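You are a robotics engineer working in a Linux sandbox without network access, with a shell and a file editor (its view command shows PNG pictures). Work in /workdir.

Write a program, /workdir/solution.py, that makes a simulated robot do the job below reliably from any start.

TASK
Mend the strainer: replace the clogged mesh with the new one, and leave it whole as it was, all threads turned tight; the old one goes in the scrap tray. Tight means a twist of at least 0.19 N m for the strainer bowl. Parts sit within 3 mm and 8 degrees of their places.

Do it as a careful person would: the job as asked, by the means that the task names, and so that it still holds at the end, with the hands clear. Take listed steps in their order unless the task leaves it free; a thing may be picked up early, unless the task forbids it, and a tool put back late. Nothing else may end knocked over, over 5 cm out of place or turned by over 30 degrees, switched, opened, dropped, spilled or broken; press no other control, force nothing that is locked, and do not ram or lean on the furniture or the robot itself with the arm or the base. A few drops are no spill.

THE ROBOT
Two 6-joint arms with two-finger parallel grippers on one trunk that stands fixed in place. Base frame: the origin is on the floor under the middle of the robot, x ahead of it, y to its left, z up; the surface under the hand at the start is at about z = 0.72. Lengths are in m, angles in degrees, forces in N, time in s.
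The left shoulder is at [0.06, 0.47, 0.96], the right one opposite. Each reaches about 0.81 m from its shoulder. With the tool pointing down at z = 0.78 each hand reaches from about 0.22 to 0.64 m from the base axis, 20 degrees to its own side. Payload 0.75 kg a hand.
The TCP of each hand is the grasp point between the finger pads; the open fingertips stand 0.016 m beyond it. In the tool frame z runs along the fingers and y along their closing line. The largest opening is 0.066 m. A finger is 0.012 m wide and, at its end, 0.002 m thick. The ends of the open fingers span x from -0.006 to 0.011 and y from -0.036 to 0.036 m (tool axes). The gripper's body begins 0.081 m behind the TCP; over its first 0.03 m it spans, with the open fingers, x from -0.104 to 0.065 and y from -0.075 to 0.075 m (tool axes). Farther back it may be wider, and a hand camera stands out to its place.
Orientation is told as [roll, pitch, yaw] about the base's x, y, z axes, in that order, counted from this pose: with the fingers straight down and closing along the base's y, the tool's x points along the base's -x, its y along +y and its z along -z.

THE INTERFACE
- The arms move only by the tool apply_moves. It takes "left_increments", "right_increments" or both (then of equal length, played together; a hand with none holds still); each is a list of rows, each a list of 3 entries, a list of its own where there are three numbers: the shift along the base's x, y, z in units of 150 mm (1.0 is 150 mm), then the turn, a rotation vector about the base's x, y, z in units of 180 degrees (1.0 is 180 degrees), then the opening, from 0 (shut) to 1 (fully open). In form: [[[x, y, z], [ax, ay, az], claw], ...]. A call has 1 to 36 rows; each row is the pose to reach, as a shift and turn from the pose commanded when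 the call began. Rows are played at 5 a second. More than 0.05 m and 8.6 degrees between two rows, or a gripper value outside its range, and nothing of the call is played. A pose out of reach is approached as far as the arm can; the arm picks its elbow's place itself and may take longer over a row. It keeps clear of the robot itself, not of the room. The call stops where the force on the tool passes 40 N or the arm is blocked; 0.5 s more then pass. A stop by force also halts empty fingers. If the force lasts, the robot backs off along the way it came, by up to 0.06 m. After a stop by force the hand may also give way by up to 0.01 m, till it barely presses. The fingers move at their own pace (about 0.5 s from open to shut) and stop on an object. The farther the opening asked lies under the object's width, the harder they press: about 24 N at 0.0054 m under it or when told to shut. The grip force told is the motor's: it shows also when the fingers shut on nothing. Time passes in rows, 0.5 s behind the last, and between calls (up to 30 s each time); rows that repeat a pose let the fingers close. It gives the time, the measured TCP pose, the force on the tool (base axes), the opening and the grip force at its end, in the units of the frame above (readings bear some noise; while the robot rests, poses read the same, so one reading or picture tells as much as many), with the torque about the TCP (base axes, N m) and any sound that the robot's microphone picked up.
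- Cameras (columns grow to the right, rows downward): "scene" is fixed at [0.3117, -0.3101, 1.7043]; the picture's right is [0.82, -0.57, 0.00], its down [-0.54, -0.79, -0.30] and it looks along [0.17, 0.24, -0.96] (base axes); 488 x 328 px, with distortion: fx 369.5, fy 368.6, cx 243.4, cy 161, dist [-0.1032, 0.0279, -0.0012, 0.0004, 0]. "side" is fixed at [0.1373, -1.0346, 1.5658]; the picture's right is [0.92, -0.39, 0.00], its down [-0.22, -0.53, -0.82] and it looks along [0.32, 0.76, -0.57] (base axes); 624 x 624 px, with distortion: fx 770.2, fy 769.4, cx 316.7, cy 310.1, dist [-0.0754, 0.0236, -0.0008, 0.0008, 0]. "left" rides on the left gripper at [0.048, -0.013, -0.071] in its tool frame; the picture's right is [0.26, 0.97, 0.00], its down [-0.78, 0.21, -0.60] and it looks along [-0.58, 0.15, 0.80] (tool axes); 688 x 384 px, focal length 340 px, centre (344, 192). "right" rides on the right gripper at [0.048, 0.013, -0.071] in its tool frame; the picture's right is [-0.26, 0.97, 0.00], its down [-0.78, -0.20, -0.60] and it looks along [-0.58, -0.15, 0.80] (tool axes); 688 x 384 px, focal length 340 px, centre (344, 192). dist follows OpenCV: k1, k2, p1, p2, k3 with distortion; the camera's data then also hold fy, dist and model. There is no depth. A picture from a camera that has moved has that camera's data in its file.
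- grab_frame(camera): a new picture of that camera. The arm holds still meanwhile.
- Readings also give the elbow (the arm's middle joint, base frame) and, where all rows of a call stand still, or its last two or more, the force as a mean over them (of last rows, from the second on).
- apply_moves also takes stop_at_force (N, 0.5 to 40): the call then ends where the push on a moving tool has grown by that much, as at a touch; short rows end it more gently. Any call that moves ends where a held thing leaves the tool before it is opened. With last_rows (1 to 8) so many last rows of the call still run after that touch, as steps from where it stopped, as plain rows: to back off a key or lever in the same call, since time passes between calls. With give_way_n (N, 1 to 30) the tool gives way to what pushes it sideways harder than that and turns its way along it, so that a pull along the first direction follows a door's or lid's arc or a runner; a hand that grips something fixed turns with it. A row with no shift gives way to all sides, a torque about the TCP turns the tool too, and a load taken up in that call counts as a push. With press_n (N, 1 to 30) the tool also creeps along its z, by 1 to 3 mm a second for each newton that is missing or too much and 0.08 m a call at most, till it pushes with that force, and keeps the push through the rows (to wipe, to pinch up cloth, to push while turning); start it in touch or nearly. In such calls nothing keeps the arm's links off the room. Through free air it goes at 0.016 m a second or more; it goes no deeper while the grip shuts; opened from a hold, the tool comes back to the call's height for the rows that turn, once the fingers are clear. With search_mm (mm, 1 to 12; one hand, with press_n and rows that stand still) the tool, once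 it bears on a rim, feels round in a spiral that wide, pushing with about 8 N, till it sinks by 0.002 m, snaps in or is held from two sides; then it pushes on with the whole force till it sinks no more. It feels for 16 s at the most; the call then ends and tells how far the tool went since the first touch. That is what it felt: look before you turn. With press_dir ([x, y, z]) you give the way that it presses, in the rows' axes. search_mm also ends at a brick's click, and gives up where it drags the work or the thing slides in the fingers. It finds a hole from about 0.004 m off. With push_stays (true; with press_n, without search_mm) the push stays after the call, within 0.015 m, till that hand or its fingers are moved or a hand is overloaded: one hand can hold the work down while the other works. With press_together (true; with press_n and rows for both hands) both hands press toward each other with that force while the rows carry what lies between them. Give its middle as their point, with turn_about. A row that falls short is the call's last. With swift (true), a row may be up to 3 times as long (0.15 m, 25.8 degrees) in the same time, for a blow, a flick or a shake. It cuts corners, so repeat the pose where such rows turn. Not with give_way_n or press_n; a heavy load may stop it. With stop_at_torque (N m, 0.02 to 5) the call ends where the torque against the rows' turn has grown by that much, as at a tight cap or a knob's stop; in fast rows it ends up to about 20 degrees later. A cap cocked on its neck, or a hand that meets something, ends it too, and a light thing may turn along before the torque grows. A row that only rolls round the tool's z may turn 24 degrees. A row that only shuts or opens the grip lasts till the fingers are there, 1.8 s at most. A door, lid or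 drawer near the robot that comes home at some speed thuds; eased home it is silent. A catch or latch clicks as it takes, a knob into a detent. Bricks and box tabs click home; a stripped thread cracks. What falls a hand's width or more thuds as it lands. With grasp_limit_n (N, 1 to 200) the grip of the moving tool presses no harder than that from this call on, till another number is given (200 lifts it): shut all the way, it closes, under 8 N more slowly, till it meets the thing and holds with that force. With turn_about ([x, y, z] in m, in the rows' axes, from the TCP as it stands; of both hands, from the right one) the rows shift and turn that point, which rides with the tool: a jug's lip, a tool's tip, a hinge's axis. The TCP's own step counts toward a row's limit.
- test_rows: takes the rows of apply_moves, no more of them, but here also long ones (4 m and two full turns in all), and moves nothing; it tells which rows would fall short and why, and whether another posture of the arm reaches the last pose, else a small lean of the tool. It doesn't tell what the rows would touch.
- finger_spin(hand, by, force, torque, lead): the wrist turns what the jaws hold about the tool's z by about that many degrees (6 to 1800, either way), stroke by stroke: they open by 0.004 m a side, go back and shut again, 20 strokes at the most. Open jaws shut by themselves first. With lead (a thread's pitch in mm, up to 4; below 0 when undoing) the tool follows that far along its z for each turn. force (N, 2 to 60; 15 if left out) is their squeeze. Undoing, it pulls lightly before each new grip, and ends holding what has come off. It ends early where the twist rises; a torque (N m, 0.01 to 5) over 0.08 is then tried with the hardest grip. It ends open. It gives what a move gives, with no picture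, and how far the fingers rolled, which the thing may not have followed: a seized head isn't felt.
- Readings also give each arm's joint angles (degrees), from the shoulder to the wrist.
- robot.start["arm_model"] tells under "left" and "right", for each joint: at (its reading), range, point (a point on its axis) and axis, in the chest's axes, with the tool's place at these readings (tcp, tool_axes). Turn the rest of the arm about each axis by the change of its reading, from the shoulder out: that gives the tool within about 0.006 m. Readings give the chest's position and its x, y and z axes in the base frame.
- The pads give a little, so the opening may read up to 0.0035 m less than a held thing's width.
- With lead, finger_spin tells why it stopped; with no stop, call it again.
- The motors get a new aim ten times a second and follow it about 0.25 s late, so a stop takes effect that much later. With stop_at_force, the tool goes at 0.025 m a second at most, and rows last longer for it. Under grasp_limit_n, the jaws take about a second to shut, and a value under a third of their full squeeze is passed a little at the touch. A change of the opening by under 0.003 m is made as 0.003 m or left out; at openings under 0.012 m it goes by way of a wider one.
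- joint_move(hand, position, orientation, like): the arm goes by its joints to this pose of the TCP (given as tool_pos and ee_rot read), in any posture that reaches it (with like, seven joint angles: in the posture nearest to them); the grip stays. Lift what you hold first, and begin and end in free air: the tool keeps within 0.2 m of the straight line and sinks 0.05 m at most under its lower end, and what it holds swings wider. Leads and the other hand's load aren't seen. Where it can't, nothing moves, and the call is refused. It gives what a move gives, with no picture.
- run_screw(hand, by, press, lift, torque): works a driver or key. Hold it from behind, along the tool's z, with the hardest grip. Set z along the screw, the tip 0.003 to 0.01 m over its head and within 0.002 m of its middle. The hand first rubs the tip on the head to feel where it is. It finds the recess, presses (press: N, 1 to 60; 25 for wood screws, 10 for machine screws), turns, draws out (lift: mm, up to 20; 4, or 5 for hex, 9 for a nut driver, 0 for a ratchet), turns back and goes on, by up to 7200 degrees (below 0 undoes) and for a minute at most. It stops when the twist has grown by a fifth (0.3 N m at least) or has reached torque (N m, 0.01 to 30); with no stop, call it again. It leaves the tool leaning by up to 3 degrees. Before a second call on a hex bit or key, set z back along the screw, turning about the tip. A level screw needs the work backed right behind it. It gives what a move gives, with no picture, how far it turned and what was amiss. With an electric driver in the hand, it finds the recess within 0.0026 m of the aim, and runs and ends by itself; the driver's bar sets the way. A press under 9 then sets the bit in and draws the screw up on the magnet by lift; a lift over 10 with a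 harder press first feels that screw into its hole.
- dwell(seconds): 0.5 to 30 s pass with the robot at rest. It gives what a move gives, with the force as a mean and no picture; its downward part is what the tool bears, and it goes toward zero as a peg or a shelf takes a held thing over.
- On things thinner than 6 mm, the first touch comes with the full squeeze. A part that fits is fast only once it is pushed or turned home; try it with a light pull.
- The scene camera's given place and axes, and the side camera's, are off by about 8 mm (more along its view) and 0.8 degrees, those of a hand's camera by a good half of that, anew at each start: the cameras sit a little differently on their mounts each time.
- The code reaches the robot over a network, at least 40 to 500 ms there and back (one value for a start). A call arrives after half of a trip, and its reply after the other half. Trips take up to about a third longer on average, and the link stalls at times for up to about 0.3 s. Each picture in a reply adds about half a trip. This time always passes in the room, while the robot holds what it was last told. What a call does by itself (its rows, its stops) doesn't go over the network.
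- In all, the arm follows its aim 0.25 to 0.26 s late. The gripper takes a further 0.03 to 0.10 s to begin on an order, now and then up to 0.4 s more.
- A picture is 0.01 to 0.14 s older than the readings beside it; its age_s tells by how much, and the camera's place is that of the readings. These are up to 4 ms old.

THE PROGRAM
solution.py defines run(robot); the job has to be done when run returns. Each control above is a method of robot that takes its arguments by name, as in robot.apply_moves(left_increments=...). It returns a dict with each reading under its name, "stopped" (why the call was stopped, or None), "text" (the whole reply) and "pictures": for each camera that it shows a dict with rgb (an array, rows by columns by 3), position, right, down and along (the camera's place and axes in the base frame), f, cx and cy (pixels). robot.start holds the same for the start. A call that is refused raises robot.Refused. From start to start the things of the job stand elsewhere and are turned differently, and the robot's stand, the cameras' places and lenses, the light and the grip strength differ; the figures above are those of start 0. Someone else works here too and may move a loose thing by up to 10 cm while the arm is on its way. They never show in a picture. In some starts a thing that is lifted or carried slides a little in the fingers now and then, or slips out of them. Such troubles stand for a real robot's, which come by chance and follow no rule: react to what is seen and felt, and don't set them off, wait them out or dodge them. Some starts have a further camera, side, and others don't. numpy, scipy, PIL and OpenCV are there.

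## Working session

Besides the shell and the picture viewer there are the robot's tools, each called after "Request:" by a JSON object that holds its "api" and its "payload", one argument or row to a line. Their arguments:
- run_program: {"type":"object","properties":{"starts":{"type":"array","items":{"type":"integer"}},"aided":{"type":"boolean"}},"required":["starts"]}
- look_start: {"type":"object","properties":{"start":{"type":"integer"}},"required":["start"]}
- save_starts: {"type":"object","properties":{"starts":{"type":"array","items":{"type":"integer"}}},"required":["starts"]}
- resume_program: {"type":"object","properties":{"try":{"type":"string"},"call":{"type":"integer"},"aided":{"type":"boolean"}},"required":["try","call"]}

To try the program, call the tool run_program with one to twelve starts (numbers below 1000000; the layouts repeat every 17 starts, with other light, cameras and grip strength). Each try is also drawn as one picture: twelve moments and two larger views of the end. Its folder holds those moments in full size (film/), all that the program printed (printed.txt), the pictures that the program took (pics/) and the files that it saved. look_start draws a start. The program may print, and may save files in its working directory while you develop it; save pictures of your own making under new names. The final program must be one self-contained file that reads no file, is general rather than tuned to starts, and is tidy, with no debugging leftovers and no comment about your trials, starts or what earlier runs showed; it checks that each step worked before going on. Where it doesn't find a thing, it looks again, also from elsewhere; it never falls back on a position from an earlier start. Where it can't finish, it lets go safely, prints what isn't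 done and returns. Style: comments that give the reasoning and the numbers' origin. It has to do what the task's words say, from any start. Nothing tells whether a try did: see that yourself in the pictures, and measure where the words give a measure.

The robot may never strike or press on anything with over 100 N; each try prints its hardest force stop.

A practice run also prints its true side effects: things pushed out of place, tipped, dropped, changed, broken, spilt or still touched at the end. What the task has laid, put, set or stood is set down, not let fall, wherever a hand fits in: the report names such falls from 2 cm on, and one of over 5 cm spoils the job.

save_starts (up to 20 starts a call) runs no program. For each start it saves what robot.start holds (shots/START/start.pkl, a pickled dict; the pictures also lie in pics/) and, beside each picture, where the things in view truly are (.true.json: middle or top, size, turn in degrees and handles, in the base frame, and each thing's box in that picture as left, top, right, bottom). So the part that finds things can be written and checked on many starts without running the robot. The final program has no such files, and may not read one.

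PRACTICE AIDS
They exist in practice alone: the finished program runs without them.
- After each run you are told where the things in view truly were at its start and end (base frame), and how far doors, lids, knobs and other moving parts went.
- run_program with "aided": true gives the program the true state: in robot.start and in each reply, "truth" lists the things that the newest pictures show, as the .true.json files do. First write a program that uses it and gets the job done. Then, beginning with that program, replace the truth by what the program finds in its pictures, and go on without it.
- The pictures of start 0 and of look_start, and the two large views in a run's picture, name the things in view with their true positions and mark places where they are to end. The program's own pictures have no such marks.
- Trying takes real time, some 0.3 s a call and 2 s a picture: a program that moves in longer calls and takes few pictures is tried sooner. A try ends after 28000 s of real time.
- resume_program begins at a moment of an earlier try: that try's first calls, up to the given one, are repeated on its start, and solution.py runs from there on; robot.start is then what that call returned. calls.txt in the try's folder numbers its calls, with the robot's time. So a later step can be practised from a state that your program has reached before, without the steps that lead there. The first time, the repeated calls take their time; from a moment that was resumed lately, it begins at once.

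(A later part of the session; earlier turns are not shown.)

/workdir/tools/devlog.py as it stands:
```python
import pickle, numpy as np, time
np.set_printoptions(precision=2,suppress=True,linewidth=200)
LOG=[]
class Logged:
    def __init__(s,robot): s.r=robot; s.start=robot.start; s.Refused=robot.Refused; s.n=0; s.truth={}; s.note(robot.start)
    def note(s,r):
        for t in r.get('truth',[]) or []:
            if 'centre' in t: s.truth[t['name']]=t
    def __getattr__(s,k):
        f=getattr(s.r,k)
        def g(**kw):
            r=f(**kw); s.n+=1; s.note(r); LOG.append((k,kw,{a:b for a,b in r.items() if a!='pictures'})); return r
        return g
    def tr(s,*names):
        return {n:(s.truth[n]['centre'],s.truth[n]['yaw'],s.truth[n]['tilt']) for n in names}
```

```bash
cd /workdir; ls; wc -l src/*.py tools/*.py; cat src/a_geom.py src/b_cam.py
```

```text
old
pics
runs
shots
solution.py
src
start0
tools
view
   70 src/a_geom.py
  145 src/b_cam.py
   88 src/c_kit.py
  233 src/d_arm.py
  160 tools/aided1.py
   40 tools/col.py
   15 tools/devlog.py
   75 tools/efit.py
   46 tools/exp.py
   23 tools/fing.py
   27 tools/kin.py
    8 tools/miss.py
   10 tools/mont.py
   14 tools/ov.py
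    5 tools/pick.py
   10 tools/summ.py
   11 tools/tile.py
   44 tools/vis.py
    7 tools/vw.py
 1031 total
import cv2
import numpy as np
from scipy.spatial.transform import Rotation

UP = np.array([0.0, 0.0, 1.0])


class Trouble(Exception):
    """A step did not work and cannot be made good."""


# ---------------------------------------------------------------- poses (4 x 4 matrices)

def frame(position=(0, 0, 0), axes=np.eye(3)):
    pose = np.eye(4)
    pose[:3, :3], pose[:3, 3] = axes, position
    return pose


def rotation(vector):
    return cv2.Rodrigues(np.asarray(vector, float))[0]


def rotvec(axes):
    return Rotation.from_matrix(axes).as_rotvec()


def twist(step):
    """The pose that six numbers stand for: a shift and a rotation vector."""
    return frame(step[:3], rotation(step[3:6]))


def nudged(pose, step):
    """The pose shifted, and turned about its own origin, along the outer axes."""
    return frame(pose[:3, 3] + step[:3], rotation(step[3:6]) @ pose[:3, :3])


def shifted(pose, shift):
    return frame(pose[:3, 3] + shift, pose[:3, :3])


def gap(start, end):
    """The step with which nudged() leads from start to end."""
    return np.r_[end[:3, 3] - start[:3, 3], rotvec(end[:3, :3] @ start[:3, :3].T)]


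def apply(pose, points):
    return np.asarray(points, float) @ pose[:3, :3].T + pose[:3, 3]


def unit(vectors):
    return vectors / (np.linalg.norm(vectors, axis=-1, keepdims=True) + 1e-12)


def angle_between(a, b):
    return np.degrees(np.arccos(np.clip(unit(a) @ unit(b), -1, 1)))


def slopes(function, x, step=1e-5):
    """Jacobian by forward differences."""
    base = function(x)
    return np.stack([(function(x + step * e) - base) / step for e in np.eye(len(x))], -1)


def tool_axes(heading, lean=0.0, roll=0.0):
    """Fingers down, then rolled, then leaning forward by `lean` toward `heading` (degrees)."""
    turn = Rotation.from_euler("zyz", [roll, -lean, heading], degrees=True).as_matrix()
    return turn @ np.diag([-1.0, 1.0, -1.0])


# ---------------------------------------------------------------- pictures

class View:
    """A picture with its camera's pose (columns: right, down, along)."""

    def __init__(self, picture, pose=None):
        self.picture = picture
        self.image = picture["rgb"].astype(np.float32)
        self.focal = np.array([picture["f"], picture.get("fy", picture["f"])], float)
        self.centre = np.array([picture["cx"], picture["cy"]], float)
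        self.distortion = np.array(picture.get("dist", np.zeros(5)), float)
        self.pose = self.given_pose(picture) if pose is None else pose

    @staticmethod
    def given_pose(picture):
        axes = np.array([picture["right"], picture["down"], picture["along"]], float).T
        return frame(picture["position"], Rotation.from_matrix(axes).as_matrix())

    def project(self, points, pose=None):
        """Pixels of the points; those behind the camera or far aside land outside the picture."""
        pose = self.pose if pose is None else pose
        local = (np.asarray(points, float) - pose[:3, 3]) @ pose[:3, :3]
        flat = local[..., :2] / np.maximum(local[..., 2:], 1e-3)
        if self.distortion.any():
            k1, k2, p1, p2, k3 = self.distortion
            x, y = flat[..., 0], flat[..., 1]
            r2 = np.minimum(x * x + y * y, 1.2)
            gain = 1 + r2 * (k1 + r2 * (k2 + r2 * k3))
            flat = np.stack([x * gain + 2 * p1 * x * y + p2 * (r2 + 2 * x * x),
                             y * gain + 2 * p2 * x * y + p1 * (r2 + 2 * y * y)], -1)
        return flat * self.focal + self.centre

    def ray(self, pixels):
        flat = (np.asarray(pixels, float) - self.centre) / self.focal
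        if self.distortion.any():
            flat = cv2.undistortPoints(flat.reshape(-1, 1, 2), np.eye(3), self.distortion).reshape(flat.shape)
        return unit(np.concatenate([flat, np.ones(flat.shape[:-1] + (1,))], -1) @ self.pose[:3, :3].T)

    def on_level(self, pixels, z):
        ray, eye = self.ray(pixels), self.pose[:3, 3]
        return eye + ray * (z - eye[2]) / ray[..., 2:]

    def contains(self, pixels, margin=4):
        height, width = self.image.shape[:2]
        return ((pixels > margin) & (pixels < [width - 1 - margin, height - 1 - margin])).all(-1)

    def outline(self, points, tangents, pose=None):
        """Pixels and outward normals of an outline that runs counter-clockwise as it is seen."""
        pixels = self.project(points, pose)
        along = unit(self.project(points + 1e-4 * tangents, pose) - pixels)
        return pixels, along[:, ::-1] * [-1, 1]


def sample(image, pixels):
    grid = pixels.reshape(len(pixels), -1, 2).astype(np.float32)
    values = cv2.remap(image, grid[..., 0], grid[..., 1], cv2.INTER_LINEAR, borderMode=cv2.BORDER_REPLICATE)
    return values.reshape(pixels.shape[:-1] + image.shape[2:])


def find_edges(view, pixels, normals, steps, reach):
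    """Search along each normal for an edge; returns its offset (px) and a quality from 0 to 1.

    An edge is known by its step, log(inside) - log(outside) per colour channel, since that
    ratio does not change with exposure or colour cast.
    """
    span = np.arange(-int(reach) - 4, int(reach) + 5)
    across = np.array([-1.5, 0, 1.5])[:, None] * (normals[:, ::-1] * [1, -1])[:, None, None]
    line = pixels[:, None] + span[:, None] * normals[:, None]
    profile = sample(view.image, line[:, :, None] + across).mean(2)
    log = np.log(profile + 10)
    seen = (log[:, 1:-7] + log[:, 2:-6] + log[:, 3:-5] - log[:, 5:-3] - log[:, 6:-2] - log[:, 7:-1]) / 3
    hue = unit(steps)
    along = np.einsum("ntc,nc->nt", seen, hue)
    aside = np.linalg.norm(seen - along[..., None] * hue[:, None], axis=2)
    share = np.clip(along / np.linalg.norm(steps, axis=1, keepdims=True), 1e-6, None)
    score = np.minimum(share, share ** -1.5) * np.exp(-0.5 * (aside / (0.08 + 0.15 * np.abs(along))) ** 2)
    score *= view.contains(line[:, 4:-4], 3)
    best = (score * np.exp(-0.5 * (span[4:-4] / (reach + 1)) ** 2)).argmax(1)
    rows, near = np.arange(len(pixels))[:, None], np.arange(-2, 3)
    quality = score[rows[:, 0], best]
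    # The fraction of a pixel comes from the centroid of the steepest part of the slope.
    slope = np.clip(-np.einsum("ntc,nc->nt", np.gradient(profile, axis=1), hue), 0, None)
    peak = best + 4 + near[slope[rows, best[:, None] + 4 + near].argmax(1)]
    mass = slope[rows, peak[:, None] + near]
    mass = np.clip(mass - 0.35 * mass[:, 2:3], 0, None) + 1e-9
    return span[peak] + mass @ near / mass.sum(1), quality


class EdgeFit:
    """Fits the parameters x of a model to a picture's edges, under a Gaussian prior about 0.

    model(x) gives pixels, outward normals, colour steps and which of them can be seen. Each
    edge is sought three times as far as its place is still in doubt, and counts as good to
    one pixel. `share` tells what part of the edges in view was found in the end.
    """

    def __init__(self, view, model, prior, start=None, farthest=60):
        prior = np.diag(np.square(prior)) if np.ndim(prior) == 1 else prior
        stiffness = np.linalg.inv(prior)
        self.x = np.zeros(len(prior)) if start is None else np.array(start, float)
        self.covariance, self.hits, self.share, self.used = prior, 0, 0.0, []
        doubt = None
        for _ in range(9):
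            pixels, normals, steps, visible = model(self.x)
            used = np.flatnonzero(visible & view.contains(pixels))
            if len(used) < 8:
                self.hits, self.share = 0, 0.0
                return
            normals = normals[used]
            jacobian = slopes(lambda y: (model(y)[0][used] * normals).sum(1), self.x)
            if doubt is None:
                doubt = min(farthest, 3 * np.sqrt(np.percentile(((jacobian @ prior) * jacobian).sum(1), 90)))
            reach = max(3.0, doubt)
            offset, quality = find_edges(view, pixels[used], normals, steps[used], reach)
            trust = np.clip((quality - 0.15) / 0.35, 0, 1)
            change = np.zeros(len(prior))
            for scale in np.maximum(reach / np.array([1, 2, 3, 5, 8, 8]), 0.7):
                weight = trust / (1 + ((jacobian @ change - offset) / scale) ** 2) ** 2
                information = jacobian.T @ (jacobian * weight[:, None]) + stiffness
                change = np.linalg.solve(information, jacobian.T @ (weight * offset) - stiffness @ self.x)
            self.x, self.covariance = self.x + change, np.linalg.inv(information)
            self.good = np.zeros(len(pixels), bool)
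            self.good[used[weight > 0.25]] = True
            self.used, self.hits, self.share = used, int(self.good.sum()), self.good.sum() / len(used)
            if doubt < 3:
                return
            doubt *= 0.55


def shadow_mask(view, solids, margin=4):
    """The pixels that these convex solids (each a cloud of points) cover."""
    mask = np.zeros(view.image.shape[:2], np.uint8)
    for solid in solids:
        solid = solid[(solid - view.pose[:3, 3]) @ view.pose[:3, 2] > 0.004]
        if len(solid) >= 3:
            hull = cv2.convexHull(np.clip(view.project(solid), -2e4, 2e4).round().astype(np.int32))
            cv2.fillConvexPoly(mask, hull, 1)
    return cv2.dilate(mask, np.ones((2 * margin + 1,) * 2, np.uint8)) > 0


def covered(mask, pixels):
    at = np.clip(pixels.round(), 0, np.array(mask.shape[::-1]) - 1).astype(int)
    return mask[at[..., 1], at[..., 0]]
```

```bash
cd /workdir; cat src/c_kit.py src/d_arm.py
```

```text
# ---------------------------------------------------------------- the kit
# The kit frame has its origin under the strainer's axis, z as in the base frame and the
# board's long side along y. Sizes (m) were measured on the kit and in pictures of it.

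BOARD_Z, PLATE_Z, NECK_Z = 0.732, 0.744, 0.798
BOARD = (0.04, 0.0, 0.15, 0.37)                 # middle x, y; half sizes x, y
PLATE = (0.0, 0.0, 0.0596, 0.0848)
LABEL = (-0.0501, 0.0, 0.00684, 0.0554)

WOOD_TO_TABLE, WOOD_TO_SHADE = (0.58, 0.39, 0.27), (0.82, 0.72, 0.67)
PLATE_TO_WOOD, LABEL_TO_PLATE = (-0.52, -0.33, -0.08), (0.72, 0.62, 0.53)
FINGER_TO_REST = (-1.2, -1.1, -0.95)


def rectangle(shape, eye, counts):
    """Points along a level rectangle, their tangents, and whether their side faces the eye."""
    x, y, half_x, half_y = shape
    corners = np.array([[-1, -1], [1, -1], [1, 1], [-1, 1], [-1, -1]]) * [half_x, half_y] + [x, y]
    points, tangents, facing = [], [], []
    for i in range(4):
        side, count = corners[i + 1] - corners[i], counts[i % 2]
        points += list(corners[i] + np.outer((np.arange(count) + 0.5) / count, side))
        tangents += [np.r_[unit(side), 0]] * count
        facing += [(eye[:2] - corners[i]) @ [side[1], -side[0]] > 0] * count
    return np.array(points), np.array(tangents), np.array(facing)


def level_pose(x, y, yaw):
    return frame([x, y, 0], rotation(UP * yaw))


def board_edges(eye):
    """The board's edges as seen from the eye: points, tangents and colour steps."""
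    points, tangents, facing = rectangle(BOARD, eye, (40, 100))
    return (np.c_[points, np.full(len(points), BOARD_Z)], tangents,
            np.where(facing[:, None], WOOD_TO_SHADE, WOOD_TO_TABLE))


def stand_edges(eye):
    """The same for the stand's plate and its label, in the stand's own frame."""
    plate, plate_along, facing = rectangle(PLATE, eye, (30, 42))
    label, label_along, _ = rectangle(LABEL, eye, (4, 28))
    # Where a side of the plate shows, it is that side's foot that meets the wood.
    heights = np.r_[np.where(facing, BOARD_Z, PLATE_Z), np.full(len(label), PLATE_Z + 0.0003)]
    return (np.c_[np.vstack([plate, label]), heights], np.vstack([plate_along, label_along]),
            np.repeat([PLATE_TO_WOOD, LABEL_TO_PLATE], [len(plate), len(label)], 0))


def ring(radius, z, count=24):
    turn = np.arange(count) * 2 * np.pi / count
    return np.c_[radius * np.cos(turn), radius * np.sin(turn), np.full(count, z)]


def cylinder(radius, bottom, top):
    return np.vstack([ring(radius, bottom), ring(radius, top)])


def body_solids():
    """The strainer's brass body: its pipe along y and its upright neck."""
    return [cylinder(0.019, -0.084, 0.084)[:, [0, 2, 1]] + UP * 0.765, cylinder(0.028, PLATE_Z, NECK_Z)]


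def finger_corners(opening, side):
    """The corners of a finger's outline as the hand camera sees it, in the tool frame."""
    corners = np.array([[-0.01734, 0.00431, -0.0293], [-0.00141, 0, 0.0157], [0.00831, 0, 0.0157],
                        [0.00831, 0.00235, 0.0157], [0.01662, 0.01885, -0.0243]])
    return (corners + [0, opening / 2, 0]) * [1, side, 1]


def finger_edges(opening):
    points, tangents = [], []
    for side in (1, -1):
        corners = finger_corners(opening, side)
        for first, count, margin in ((0, 30, 0.03), (1, 12, 0.12), (3, 30, 0.03)):
            edge = corners[first + 1] - corners[first]
            points += list(corners[first] + np.outer(np.linspace(margin, 1 - margin, count), edge))
            tangents += [-side * edge] * count
    return np.array(points), np.array(tangents)



def finger_solids(opening):
    """Hulls that hold each finger as far back as the camera sees it."""
    hull = np.array([[-0.002, 0, 0.016], [0.009, 0, 0.016], [0.009, 0.003, 0.016], [-0.029, 0.007, -0.06],
                     [0.025, 0.007, -0.06], [0.025, 0.035, -0.06], [-0.029, 0.035, -0.06]])
    return [(hull + [0, opening / 2, 0]) * [1, side, 1] for side in (1, -1)]


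# ---------------------------------------------------------------- an arm

JOINTS = [0, 1, 3, 4, 5, 6]      # the readings' third joint is a dummy
FULL_OPENING = 0.066
WRIST_REACH = 0.585              # shoulder to wrist; nearer the full 0.606 m the arm gets stiff and jerky
# A joint rests behind its command by its sag plus its friction. Both (degrees; waist, shoulder,
# elbow, three of the wrist) were measured moving either way, and so was the lag per N m.
SAG = np.radians([0, -1.1, -0.3, 0, 0, 0])
LAG_RISING = np.radians([0.13, 0.82, 0.48, 0.15, 0.15, 0.2])
LAG_FALLING = np.radians([-0.13, -1.35, -0.62, -0.15, -0.15, -0.2])
LAG_DOUBT = np.radians([0.12, 0.45, 0.35, 0.15, 0.2, 0.2])
LAG_PER_TORQUE = np.radians([0.5, 0.68, 0.6])
# Spread of the errors between motor readings and the true pose: six joint zeros (2 to 6 degrees
# at the hand in all), the hand on its flange, the board as first seen from afar, and the stand
# on the board (x, y, yaw).
ERROR_SPREAD = np.r_[[0.015] * 3, [0.045] * 3, [0.002] * 3, [0.006] * 3,
                     0.012, 0.012, 0.004, 0.005, 0.005, 0.02, 0.002, 0.002, 0.02]
FLANGE, KIT, STAND = slice(6, 12), slice(12, 18), slice(18, 21)


class Arm:
    """One arm, steered in the kit frame by the true pose that its own camera tells."""

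    def __init__(self, robot, name, kit):
        self.robot, self.name, self.side = robot, name, 1 if name == "left" else -1
        start, model = robot.start, robot.start["arm_model"][name]
        chest = frame(start["chest position"], np.array(start["chest axes"]).T)
        self.zero = np.radians(model["at"])[JOINTS]
        self.joint_axes = unit(np.array(model["axis"])[JOINTS] @ chest[:3, :3].T)
        self.joint_points = apply(chest, np.array(model["point"])[JOINTS])
        self.zero_pose = chest @ frame(model["tcp"], Rotation.from_matrix(np.array(model["tool_axes"]).T).as_matrix())
        self.into_kit = np.linalg.inv(kit)
        self.shoulder = apply(self.into_kit, self.joint_points[1])
        self.errors, self.covariance = np.zeros(len(ERROR_SPREAD)), np.diag(ERROR_SPREAD ** 2)
        self.claw, self.last_look = 1.0, None
        self.sag, self.rising, self.falling = SAG, LAG_RISING, LAG_FALLING
        self.take_reading(start)
        picture = start["pictures"][name]
        self.given_mount = np.linalg.inv(self.read_pose(start)) @ View.given_pose(picture)
        self.mount = self.given_mount

    # ---- kinematics

    def chain(self, angles):
        """The tool's pose in the base frame, and the joints' axes and points, at these angles."""
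        axes, points, moved = np.empty((6, 3)), np.empty((6, 3)), np.eye(4)
        for i in range(6):
            axes[i], points[i] = moved[:3, :3] @ self.joint_axes[i], apply(moved, self.joint_points[i])
            turn = rotation(axes[i] * (angles[i] - self.zero[i]))
            moved = frame(points[i] - turn @ points[i], turn) @ moved
        return moved @ self.zero_pose, axes, points

    def solve(self, pose, angles, damping=1e-3):
        """The joint angles for a base-frame pose, searched from the given ones."""
        for _ in range(40):
            now, axes, points = self.chain(angles)
            jacobian = np.c_[np.cross(axes, now[:3, 3] - points), axes].T
            step = np.linalg.solve(jacobian.T @ jacobian + damping ** 2 * np.eye(6), jacobian.T @ gap(now, pose))
            angles = angles + step * min(1, 0.2 / (np.abs(step).max() + 1e-12))
            if np.abs(step).max() < 1e-4:
                break
        return angles

    def true_pose(self, angles, errors=None):
        errors = self.errors if errors is None else errors
        return twist(errors[KIT]) @ self.into_kit @ self.chain(angles + errors[:6])[0] @ twist(errors[FLANGE])

    def angles_for(self, pose, angles):
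        outer = np.linalg.inv(twist(self.errors[KIT]) @ self.into_kit)
        flange = outer @ pose @ np.linalg.inv(twist(self.errors[FLANGE]))
        return self.solve(flange, angles + self.errors[:6]) - self.errors[:6]

    @property
    def pose(self):
        return self.true_pose(self.angles)

    @property
    def stand(self):
        return level_pose(*self.errors[STAND])

    def heading(self, point):
        away = np.asarray(point)[:2] - self.shoulder[:2]
        return np.degrees(np.arctan2(away[1], away[0]))

    def stretch(self, pose):
        """How far from the shoulder the wrist must be for this pose of the tool."""
        outer = twist(self.errors[KIT]) @ self.into_kit
        wrist = apply(np.linalg.inv(self.zero_pose), self.joint_points[4])
        return np.linalg.norm(apply(pose @ np.linalg.inv(twist(self.errors[FLANGE])), wrist)
                              - apply(outer, self.joint_points[1]))

    # ---- readings

    def read_pose(self, reply):
        axes = Rotation.from_euler("xyz", reply[self.name + "_ee_rot"], degrees=True).as_matrix()
        return frame(reply[self.name + "_tool_pos"], axes @ tool_axes(0))

    def take_reading(self, reply, aim=None):
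        """Note a reply. `aim` holds the joint angles last commanded; after a stop they are reckoned."""
        self.reply = reply
        rounded = np.radians(reply[self.name + "_joint angles"])[JOINTS]
        self.angles = self.solve(self.read_pose(reply), rounded, damping=0.02)
        self.opening = reply[self.name + "_gripper_width"]
        self.force = np.array(reply.get(self.name + "_mean force", reply[self.name + "_contact_force"]))
        # In free air the force is only what the first three motors spend on friction.
        _, axes, points = self.chain(self.angles)
        self.torques = -np.cross(axes[:3], points[4] - points[:3]) @ self.force
        self.aim = self.angles + self.sag + np.r_[LAG_PER_TORQUE * self.torques, 0, 0, 0] if aim is None else aim
        return reply

    # ---- moving

    def play(self, aims, **options):
        """Command these joint angles, one set a row."""
        for first in range(0, len(aims), 36):
            origin, batch = self.chain(self.aim)[0], aims[first:first + 36]
            steps = [gap(origin, self.chain(aim)[0]) for aim in batch]
            rows = [[list(step[:3] / 0.15), list(step[3:] / np.pi), self.claw] for step in steps]
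            reply = self.robot.apply_moves(**{self.name + "_increments": rows}, **options)
            self.take_reading(reply, None if reply["stopped"] else batch[-1])
            if reply["stopped"]:
                break
        return reply

    def follow(self, poses, free=True, **options):
        """Go through these true poses, one a row, each joint led by its lag."""
        angles, way, aims = self.angles, np.zeros(6), [self.aim]
        lag = self.sag + np.clip(self.aim - angles - self.sag, self.falling, self.rising)
        for pose in poses:
            goal = self.angles_for(pose, angles)
            # A joint that need hardly move (under 0.04 degrees) is left where it sticks.
            pull = np.clip(np.abs(goal - angles) / np.radians(0.04) - 0.5, 0, 1)
            lag = lag + pull * (self.sag + np.where(goal > angles, self.rising, self.falling) - lag)
            way = np.where(pull > 0.5, np.sign(goal - angles), way)
            angles = goal
            step = gap(self.chain(aims[-1])[0], self.chain(angles + lag)[0])
            parts = int(max(np.linalg.norm(step[:3]) / 0.045, np.degrees(np.linalg.norm(step[3:])) / 8.3)) + 1
            aims += list(np.linspace(aims[-1], angles + lag, parts + 1)[1:])
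        # The rows are smoothed, since a joint that is stopped short swings on and sticks there.
        rows = aims[:1]
        while len(rows) < len(aims) or np.abs(rows[-1] - aims[-1]).max() > np.radians(0.2):
            rows.append((rows[-1] + aims[min(len(rows), len(aims) - 1)]) / 2)
        # A joint under load creeps on (0.5 mm a second), so the last rows take the lead off again.
        rest = angles + self.sag + (self.rising + self.falling) / 2
        reply = self.play(rows[1:] + aims[-1:] * 3 + [rest] * 2, **options)
        if free and not reply["stopped"]:
            self.learn_lag(angles, way)
        return reply

    def learn_lag(self, goal, way):
        """After a move through free air: better what is known of the joints' friction and sag."""
        short = 0.5 * np.clip(goal - self.angles, -0.006, 0.006)
        self.rising = np.clip(self.rising + short * (way > 0), LAG_RISING - LAG_DOUBT, LAG_RISING + LAG_DOUBT)
        self.falling = np.clip(self.falling + short * (way < 0), LAG_FALLING - LAG_DOUBT, LAG_FALLING + LAG_DOUBT)
        sag = np.r_[(self.aim - self.angles)[:3] - LAG_PER_TORQUE * self.torques, 0, 0, 0]
        self.sag = self.sag + 0.3 * np.clip(sag - self.sag, -0.008, 0.008)

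    def wake(self):
        """A first move by the joints, 0.02 m up, so that the commanded pose is known from then on."""
        pose = shifted(self.read_pose(self.reply), 0.02 * UP)
        turn = Rotation.from_matrix(pose[:3, :3] @ tool_axes(0)).as_euler("xyz", degrees=True)
        reply = self.robot.joint_move(hand=self.name, position=list(pose[:3, 3]), orientation=list(turn),
                                      like=self.reply[self.name + "_joint angles"])
        self.take_reading(reply, self.solve(pose, self.angles))

    def line(self, start, end, pace):
        step = gap(start, end)
        count = int(max(np.linalg.norm(step[:3]) / pace, np.degrees(np.linalg.norm(step[3:])) / 5)) + 1
        return [nudged(start, step * k / count) for k in range(1, count + 1)]

    def move(self, *poses, pace=0.02, **options):
        path = [self.pose]
        for pose in poses:
            path += self.line(path[-1], pose, pace)
        return self.follow(path[1:], **options)

    def set_claw(self, claw, **options):
        self.claw = float(np.clip(claw, 0, 1))
        return self.play([self.aim] * 3, **options)

    # ---- seeing

    def picture(self):
        return self.robot.grab_frame(camera=self.name)["pictures"][self.name]

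    def find_mount(self, picture):
        """The camera's true place on the hand (up to 15 mm off), from the open fingers' outline."""
        view = View(picture, self.given_mount)
        points, tangents = finger_edges(self.opening)
        steps, visible = np.tile(FINGER_TO_REST, (len(points), 1)), np.ones(len(points), bool)
        fit = EdgeFit(view, lambda x: (*view.outline(points, tangents, nudged(view.pose, x)), steps, visible),
                      [0.005] * 6)
        self.mount = nudged(view.pose, fit.x)
        return fit.share > 0.6

    def doubt_kit(self, stand=0.003, board=0.001):
        """Stand and board lie loose: after a hand has worked on them they may have slid this far."""
        self.covariance[STAND, STAND] += np.diag([stand, stand, 20 * stand]) ** 2
        self.covariance[KIT, KIT] += np.diag([board, board, 0, 0, 0, 5 * board]) ** 2

    def look(self, picture=None, solids=()):
        """Take a picture, and correct the arm's errors by the edges of board and stand in it."""
        picture = self.picture() if picture is None else picture
        view = View(picture, self.pose @ self.mount)
        if self.last_look is not None:
            # What the error model leaves (about 1 mm, 0.15 degrees) changes with the posture.
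            moved = min(1.0, 0.2 + np.abs(self.angles - self.last_look).max() / 0.2)
            self.covariance[FLANGE, FLANGE] += moved * np.diag([0.001] * 3 + [0.0025] * 3) ** 2
        effect = slopes(lambda e: np.r_[gap(view.pose, self.true_pose(self.angles, e) @ self.mount), e[STAND]],
                        self.errors)
        prior = effect @ self.covariance @ effect.T
        board = board_edges(view.pose[:3, 3])
        stand = stand_edges(apply(np.linalg.inv(self.stand), view.pose[:3, 3]))
        steps = np.vstack([board[2], stand[2]])
        hidden = shadow_mask(view, [apply(self.pose, finger) for finger in finger_solids(self.opening)]
                             + [apply(self.stand, part) for part in body_solids()] + list(solids))

        def model(x):
            placed = level_pose(*(self.errors[STAND] + x[6:]))
            pixels, normals = view.outline(np.vstack([board[0], apply(placed, stand[0])]),
                                           np.vstack([board[1], stand[1] @ placed[:3, :3].T]), nudged(view.pose, x))
            return pixels, normals, steps, ~covered(hidden, pixels)

        view.fit = fit = EdgeFit(view, model, prior)
        if fit.hits >= 30:
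            gain = self.covariance @ effect.T @ np.linalg.inv(prior)
            self.errors = self.errors + gain @ fit.x
            self.covariance = self.covariance - gain @ (prior - fit.covariance) @ gain.T
            self.last_look = self.angles
            view.pose = self.pose @ self.mount
        return view
```

```bash
cd /workdir; cat tools/aided1.py; cat tools/exp.py
```

```text
# aided pipeline, first version: truth for the parts, own camera for the arms
from exp import *
PAD=np.array([0.003,0,0.008])
class Part:
    def __init__(s,name,radius,height,width,grip,squeeze,carry,seat,rim):
        s.name,s.radius,s.height,s.width,s.grip,s.squeeze,s.carry,s.seat,s.rim=name,radius,height,width,grip,squeeze,carry,seat,rim
BOWL=Part('strainer bowl',.025,.089,.0475,.052,200,.877,.7925,.798)
PLUG=Part('mesh plug',.016,.025,.0137,.022,200,.862,.840,.848)
OLD=Part('clogged mesh',.0145,.066,.0274,.034,15,.83,.782,.798)
NEW=Part('new mesh',.0145,.066,.0274,.034,15,.83,.782,.798)
LIMIT=.28; EV=[]
class Lost(Exception): pass
def grip_in_part(part,lean): return frame(UP*part.grip,tool_axes(0,lean))@frame(-PAD)
def tool_for(a,foot,grip,tw): return frame(foot,rotation(UP*np.radians(a.heading(foot)+tw)))@grip
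def with_z(p,z): return np.array([p[0],p[1],z])
def seed(a,pose,tw):
    h=a.heading(pose[:3,3])
    return np.radians([-a.side*h,30,50,0,90,a.side*tw])
def travel(a,pose,tw,**kw):
    q1=a.angles_for(pose,seed(a,pose,tw)); P=[pose]
    if abs(q1[5]-a.angles[5])>1.5:
        P=[frame((a.pose[:3,3]*(1-t)+pose[:3,3]*t),a.true_pose(a.angles*(1-t)+q1*t)[:3,:3]) for t in(1/3,2/3)]+P
    return go(a,*P,**kw)
class Job:
    def __init__(s,robot):
        s.S=None; s.rb,s.L,s.R=setup(robot); s.S=np.array(s.rb.truth['strainer stand']['centre'])*[1,1,0]; s.out={}
        s.W=min((s.L,s.R),key=lambda a:np.linalg.norm(a.shoulder[:2]))
        s.rest(s.R if s.W is s.L else s.L)
    def rest(s,a):
        p=a.shoulder+[.27,-a.side*.12,.03]
        if a.pose[2,3]<.93: go(a,shifted(a.pose,UP*(min(.93,a.pose[2,3]+.1)-a.pose[2,3])+.03*unit(with_z(a.shoulder-a.pose[:3,3],0))))
        travel(a,frame(p,tool_axes(a.heading(p))),0,pace=.03); s.out[a.name]=False
    def use(s,a):
        o=s.L if a is s.R else s.R
        if s.out.get(o.name): s.rest(o)
        s.out[a.name]=True
    def scene(s,tag):
        p=s.rb.grab_frame(camera='scene')['pictures']['scene']; VIEWS.append(dict(picture=p,tag='scene '+tag,truth=dict(s.rb.truth),S=s.S,hand='scene'))
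    def truth(s,part):
        t=s.rb.truth[part.name]; return np.array(t['centre'])-s.S-UP*part.height/2,t['tilt']
    def see(s,a,part,tag):
        look(a,tag=f'{tag} {part.name}',solids=[apply(a.pose@s.held,cylinder(part.radius,0,part.height))] if s.held is not None else [])
        VIEWS[-1].update(part=part.name,held=s.held,S=s.S)
        f,t=s.truth(part); print('     truth',part.name,f*1e3,t,'stand',(np.array(s.rb.truth['strainer stand']['centre'])-s.S)[:2]*1e3,s.rb.truth['strainer stand']['yaw'])
        if s.held is not None:
            d=f-(a.pose@s.held)[:3,3]; print('     in hand off',d*1e3)
            if np.linalg.norm(d)>.005 or t>3: print('EVENT slide',part.name,tag,d*1e3,t,a.opening)
            if np.linalg.norm(d)>.03 or t>20: raise Lost
            if np.linalg.norm(d)>.004: s.held=np.linalg.inv(a.pose)@shifted(a.pose@s.held,d)
        return f,t
    held=None
    def plan(s,part,*feet):
        for lean in range(0,54,4):
            for a in (s.W,s.L if s.W is s.R else s.R):
                g=grip_in_part(part,-lean)
                if all(a.stretch(tool_for(a,f,g,160*a.side))<=WRIST_REACH for f in feet): return a,lean
        raise Trouble('reach')
    def move_part(s,part,goal,seat=False):
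        f,t=s.truth(part)
        if t>20: raise Trouble(part.name+' lies')
        high=lambda p:with_z(p,max(part.carry if np.hypot(*p[:2])<.1 else 0,p[2]+.05))
        a,lean=s.plan(part,high(f),high(goal)); tw=160*a.side; g=grip_in_part(part,-lean); s.use(a)
        print('=== move',part.name,a.name,'lean',lean)
        over=lambda p:tool_for(a,with_z(p,p[2]+part.height-part.grip+.025),g,tw)
        z=max(.905,over(f)[2,3]); P=over(f); P[2,3]=z
        while a.stretch(P)>WRIST_REACH: P=shifted(P,.005*unit(with_z(a.shoulder-P[:3,3],0)))
        if a.pose[2,3]<.895: go(a,shifted(a.pose,UP*(.9-a.pose[2,3])+.01*unit(with_z(a.shoulder-a.pose[:3,3],0))))
        travel(a,P,tw)
        for i in range(3):
            f1,t=s.see(a,part,'far' if i==0 else 'over')
            moved=np.linalg.norm(f1-f)>.006
            if moved: print('EVENT moved',part.name,f*1e3,f1*1e3,t)
            f=f1
            if i and not moved: break
            go(a,over(f))
        if t>20: raise Trouble(part.name+' lies')
        P=tool_for(a,f,g,tw); go(a,P,pace=.008); s.see(a,part,'around'); settle(a,P)
        r=a.set_claw(0,grasp_limit_n=part.squeeze); state(a,r,'grip')
        if abs(a.opening-part.width)>.003: print('EVENT badgrip',part.name,a.opening); a.set_claw(1); raise Lost
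        s.held=np.linalg.inv(a.pose)@frame(s.truth(part)[0],rotation(UP*np.radians(a.heading(f)+tw)))
        s.held=np.linalg.inv(g)
        s.see(a,part,'gripped')
        def to(p,**kw):
            r=go(a,tool_for(a,p,np.linalg.inv(s.held),tw),**kw)
            if r['stopped'] or a.opening<part.width-.004: print('EVENT stop',part.name,r['stopped'],a.opening,extra(r)); s.see(a,part,'stop'); raise Lost
        to(with_z(f,f[2]+.012),pace=.005); to(high(f),pace=.012); s.see(a,part,'lifted')
        top=max(high(f)[2],high(goal)[2])
        if high(f)[2]<top: to(with_z(f*.4+goal*.6,top))
        elif high(goal)[2]<top: to(with_z(f*.6+goal*.4,top))
        to(high(goal)); s.see(a,part,'carried')
        if seat:
            for k in range(3):
                goal=with_z(a.stand[:3,3],goal[2])
                to(with_z(goal,part.rim+.005),pace=.006); s.see(a,part,'hover'); goal=with_z(a.stand[:3,3],goal[2])
                settle(a,tool_for(a,with_z(goal,part.rim+.003),np.linalg.inv(s.held),tw))
                to(with_z(goal,part.rim-.004),pace=.002,free=False); s.see(a,part,'entered')
                to(with_z(goal,goal[2]-.002),pace=.003,free=False); s.see(a,part,'down')
                if (a.pose@s.held)[2,3]<goal[2]+.003: break
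                print('EVENT blocked',part.name)
        else:
            to(with_z(goal,goal[2]+.008),pace=.01); s.see(a,part,'hover'); to(with_z(goal,goal[2]-.002),pace=.003,free=False)
        r=a.set_claw(1,grasp_limit_n=200); s.held=None; s.see(a,part,'released')
        go(a,over(goal),pace=.008); f,t=s.see(a,part,'after'); print('RESULT',part.name,(f-goal)*1e3,t)
    def carry(s,part,goal,seat=False):
        for i in range(3):
            try: return s.move_part(part,goal,seat)
            except Lost:
                s.held=None; a=[a for a in(s.L,s.R) if s.out.get(a.name)][0]; a.set_claw(1,grasp_limit_n=200)
                go(a,shifted(a.pose,UP*.04-.03*unit(with_z(a.pose[:3,3]-a.shoulder,0)))); s.see(a,part,'lost'); s.rest(a)
                s.scene('late'); print('EVENT after loss',part.name,s.truth(part))
    def strokes(s):
        a=s.W
        for lean in(0,8,12,16,20,25):
            g=grip_in_part(BOWL,lean)
            ok=[t for t in range(60,151,10) if a.stretch(tool_for(a,with_z(a.stand[:3,3],.7925),g,t))<=WRIST_REACH]
            if ok: return g,max(ok),lean
    def swing(s,g,t0,t1,z0,z1,step=7.5,**kw):
        a=s.W; n=int(abs(t1-t0)/step)+1
        P=[tool_for(a,with_z(a.stand[:3,3],z0+(z1-z0)*k/n),g,t0+(t1-t0)*k/n) for k in range(1,n+1)]
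        if a.claw==0: P=[p@s.off for p in P]
        r=a.follow(P,free=a.claw>0,**kw)
        if a.claw==0: print('  swing',a.robot.n,t1,'foot',(a.pose@np.linalg.inv(g))[:3,3]*1e3,'F',a.force,'Mz %.2f'%(np.array(r[a.name+'_moment'])@a.pose[:3,2]),'lag6 %.2f'%np.degrees(a.aim-a.angles)[5],r['stopped'],[e for e in extra(r) if 'joints allow' not in e])
        return r
    def turn(s,way):
        a=s.W; s.use(a); g,T,lean=s.strokes(); print('=== turn',way,a.name,'lean',lean,'T',T)
        z=.7865 if way>0 else .7925
        P=tool_for(a,with_z(a.stand[:3,3],z+.06),g,0)
        while a.stretch(P)>WRIST_REACH: P=shifted(P,.005*unit(with_z(a.shoulder-P[:3,3],0)))
        travel(a,P,0); s.see(a,BOWL,'over')
        go(a,tool_for(a,with_z(a.stand[:3,3],z+.045),g,0)); s.see(a,BOWL,'over')
        go(a,tool_for(a,with_z(a.stand[:3,3],z),g,0),pace=.008); t=0; done=0
        while done<(1200 if way>0 else 1800):
            s.swing(g,t,-way*T,z,z); s.see(a,BOWL,'stroke'); settle(a,tool_for(a,with_z(a.stand[:3,3],z),g,-way*T),n=3,tol=.001)
            a.set_claw(0,grasp_limit_n=200)
            t=-way*T; tight=False; s.off=np.linalg.inv(tool_for(a,with_z(a.stand[:3,3],z),g,t))@a.pose
            while way*t<T and not tight:
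                step=min(T-way*t,9999 if way>0 else max(6,1062-done)); z1=float(np.clip(z+way*.002*step/360,.7865,.7925))
                r=s.swing(g,t,t+way*step,z,z1,**(dict(stop_at_torque=.4) if way<0 and step>6 else {})); z=z1; done+=step; t+=way*step
                tight=way<0 and (r['stopped'] or -np.array(r[a.name+'_moment'])@a.pose[:3,2]>LIMIT or 'crack' in r['text'])
            if tight: print('TIGHT at',done); s.see(a,BOWL,'tight')
            a.set_claw(1); a.doubt_kit(.001,.0003)
            if tight: break
        if way>0: s.swing(g,t,0,z,z)
        s.see(a,BOWL,'turned')
        P=shifted(a.pose,UP*.065)
        while a.stretch(P)>WRIST_REACH: P=shifted(P,.002*unit(with_z(a.shoulder-P[:3,3],0)))
        go(a,P,pace=.01); f,t=s.see(a,BOWL,'after'); print('RESULT turn',f*1e3,t)
    def run(s):
        side=s.W.side; s.scene('start')
        s.turn(1)
        s.carry(BOWL,np.array([-.055,-.27,BOARD_Z]) if side<0 else np.array([-.055,.33,BOARD_Z]))
        s.carry(PLUG,np.array([-.04,-.14,BOARD_Z]) if side<0 else np.array([.02,-.125,BOARD_Z]))
        s.carry(OLD,np.array([.07,-.25,.736]))
        s.scene('mid'); s.carry(NEW,UP*NEW.seat,True); s.carry(PLUG,UP*PLUG.seat,True); s.carry(BOWL,UP*BOWL.seat,True)
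        s.turn(-1); s.rest(s.W); s.scene('late')
        print('EVENTS',[l for l in EV]); print('FINAL',[(p.name,s.truth(p)[0]*1e3,s.truth(p)[1]) for p in(BOWL,PLUG,NEW,OLD)])
def run(robot):
    try: Job(robot).run()
    except Trouble as e: print('TROUBLE',e)
    finally: save()
import sys,glob
sys.path.insert(0,'/workdir/tools')
from devlog import *
for f in sorted(glob.glob('/workdir/src/[a-y]_*.py')): exec(compile(open(f).read(),f,'exec'))
VIEWS=[]
def setup(robot,S=None):
    rb=Logged(robot)
    if S is None: S=np.array(rb.truth['strainer stand']['centre'])*[1,1,0]
    A={h:Arm(rb,h,frame(S)) for h in('left','right')}
    for h,a in A.items():
        print(h,a.find_mount(rb.start['pictures'][h]),a.mount[:3,3]*1000); look(a,rb.start['pictures'][h])
    for a in A.values(): a.wake()
    return rb,A['left'],A['right']
def look(a,pic=None,tag='',solids=()):
    p0=a.pose; v=a.look(pic,solids); g=gap(p0,a.pose)
    print(f'  look#{len(VIEWS)} call {a.robot.n}',tag,a.name,'hits',v.fit.hits,'/',len(v.fit.used),'stand',a.errors[STAND]*[1e3,1e3,57.3],'change',g*([1e3]*3+[57.3]*3),'sd',np.sqrt(np.diag(v.fit.covariance))[:3]*1e3)
    VIEWS.append(dict(picture=v.picture,pose=v.pose,tool=a.pose,tag=tag,opening=a.opening,truth=dict(a.robot.truth),mount=a.mount,stand=a.stand,hand=a.name)); return v
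def go(a,*P,**kw):
    r=a.move(*P,**kw); print(f'go {a.robot.n}',a.name,P[-1][:3,3]*1e3,'miss',gap(P[-1],a.pose)*([1e3]*3+[57.3]*3),'F',a.force,'tau',a.torques,'lag',np.degrees(a.aim-a.angles),'w',a.opening,r['stopped'],'stretch %.3f'%a.stretch(P[-1])); return r
def extra(r):
    return [l for l in r['text'].split('\n') if not l.startswith(('left_','right_','chest','time_s'))]
def state(a,r,tag=''):
    print(f'{tag} {a.robot.n} t',r['time_s'],'pos',a.pose[:3,3]*1e3,'z',a.pose[:3,2]*57.3,'roll %.0f'%np.degrees(a.angles[5]),'F',a.force,'M',r[a.name+'_moment'],'w',a.opening,r[a.name+'_gripper_force'],extra(r))
def save(): print('\n'*2600); pickle.dump(VIEWS,open('views.pkl','wb')); pickle.dump(LOG,open('log.pkl','wb'))
def settle(a,P,n=4,tol=.0007,**kw):
    for i in range(n):
        r=a.move(P,**kw); g=gap(P,a.pose)
        if np.linalg.norm(g[:3])<tol or r['stopped']: break
    print(f'settle {a.robot.n} x{i+1}',a.name,P[:3,3]*1e3,'miss',g*([1e3]*3+[57.3]*3),'F',a.force,r['stopped']); return r
def T(rb,*names):
    S=np.array(rb.truth['strainer stand']['centre'])*[1,1,0]
    print('   T',[(n,(np.round((np.array(rb.truth[n]['centre'])-S)*1e3)).tolist(),rb.truth[n]['yaw'],rb.truth[n]['tilt']) for n in names])

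def roll(R,H,a0,a1,z0,z1,**kw):
    n=int(abs(a1-a0)/7.5)+1
    P=[frame(R.stand[:3,3]+[0,0,z0+(z1-z0)*k/n],tool_axes(H,0,a0+(a1-a0)*k/n)) for k in range(1,n+1)]
    r=R.follow(P,free=R.claw>0,**kw); state(R,r,'roll'); return r
def dump(*arms):
    pickle.dump([{k:v for k,v in a.__dict__.items() if k not in('robot',)} for a in arms],open(f'arms{arms[0].robot.n}.pkl','wb')); print('DUMP',arms[0].robot.n)
def restore(robot,path):
    rb=Logged(robot); out=[]
    for d in pickle.load(open('/workdir/runs/'+path,'rb')):
        a=Arm.__new__(Arm); a.__dict__.update(d); a.robot=rb; out.append(a)
    rb.n=int(path.split('arms')[1][:-4])
    return [rb]+out
def at(a,x,y,z,ax): return frame(a.stand[:3,3]+[x,y,z],ax)
```

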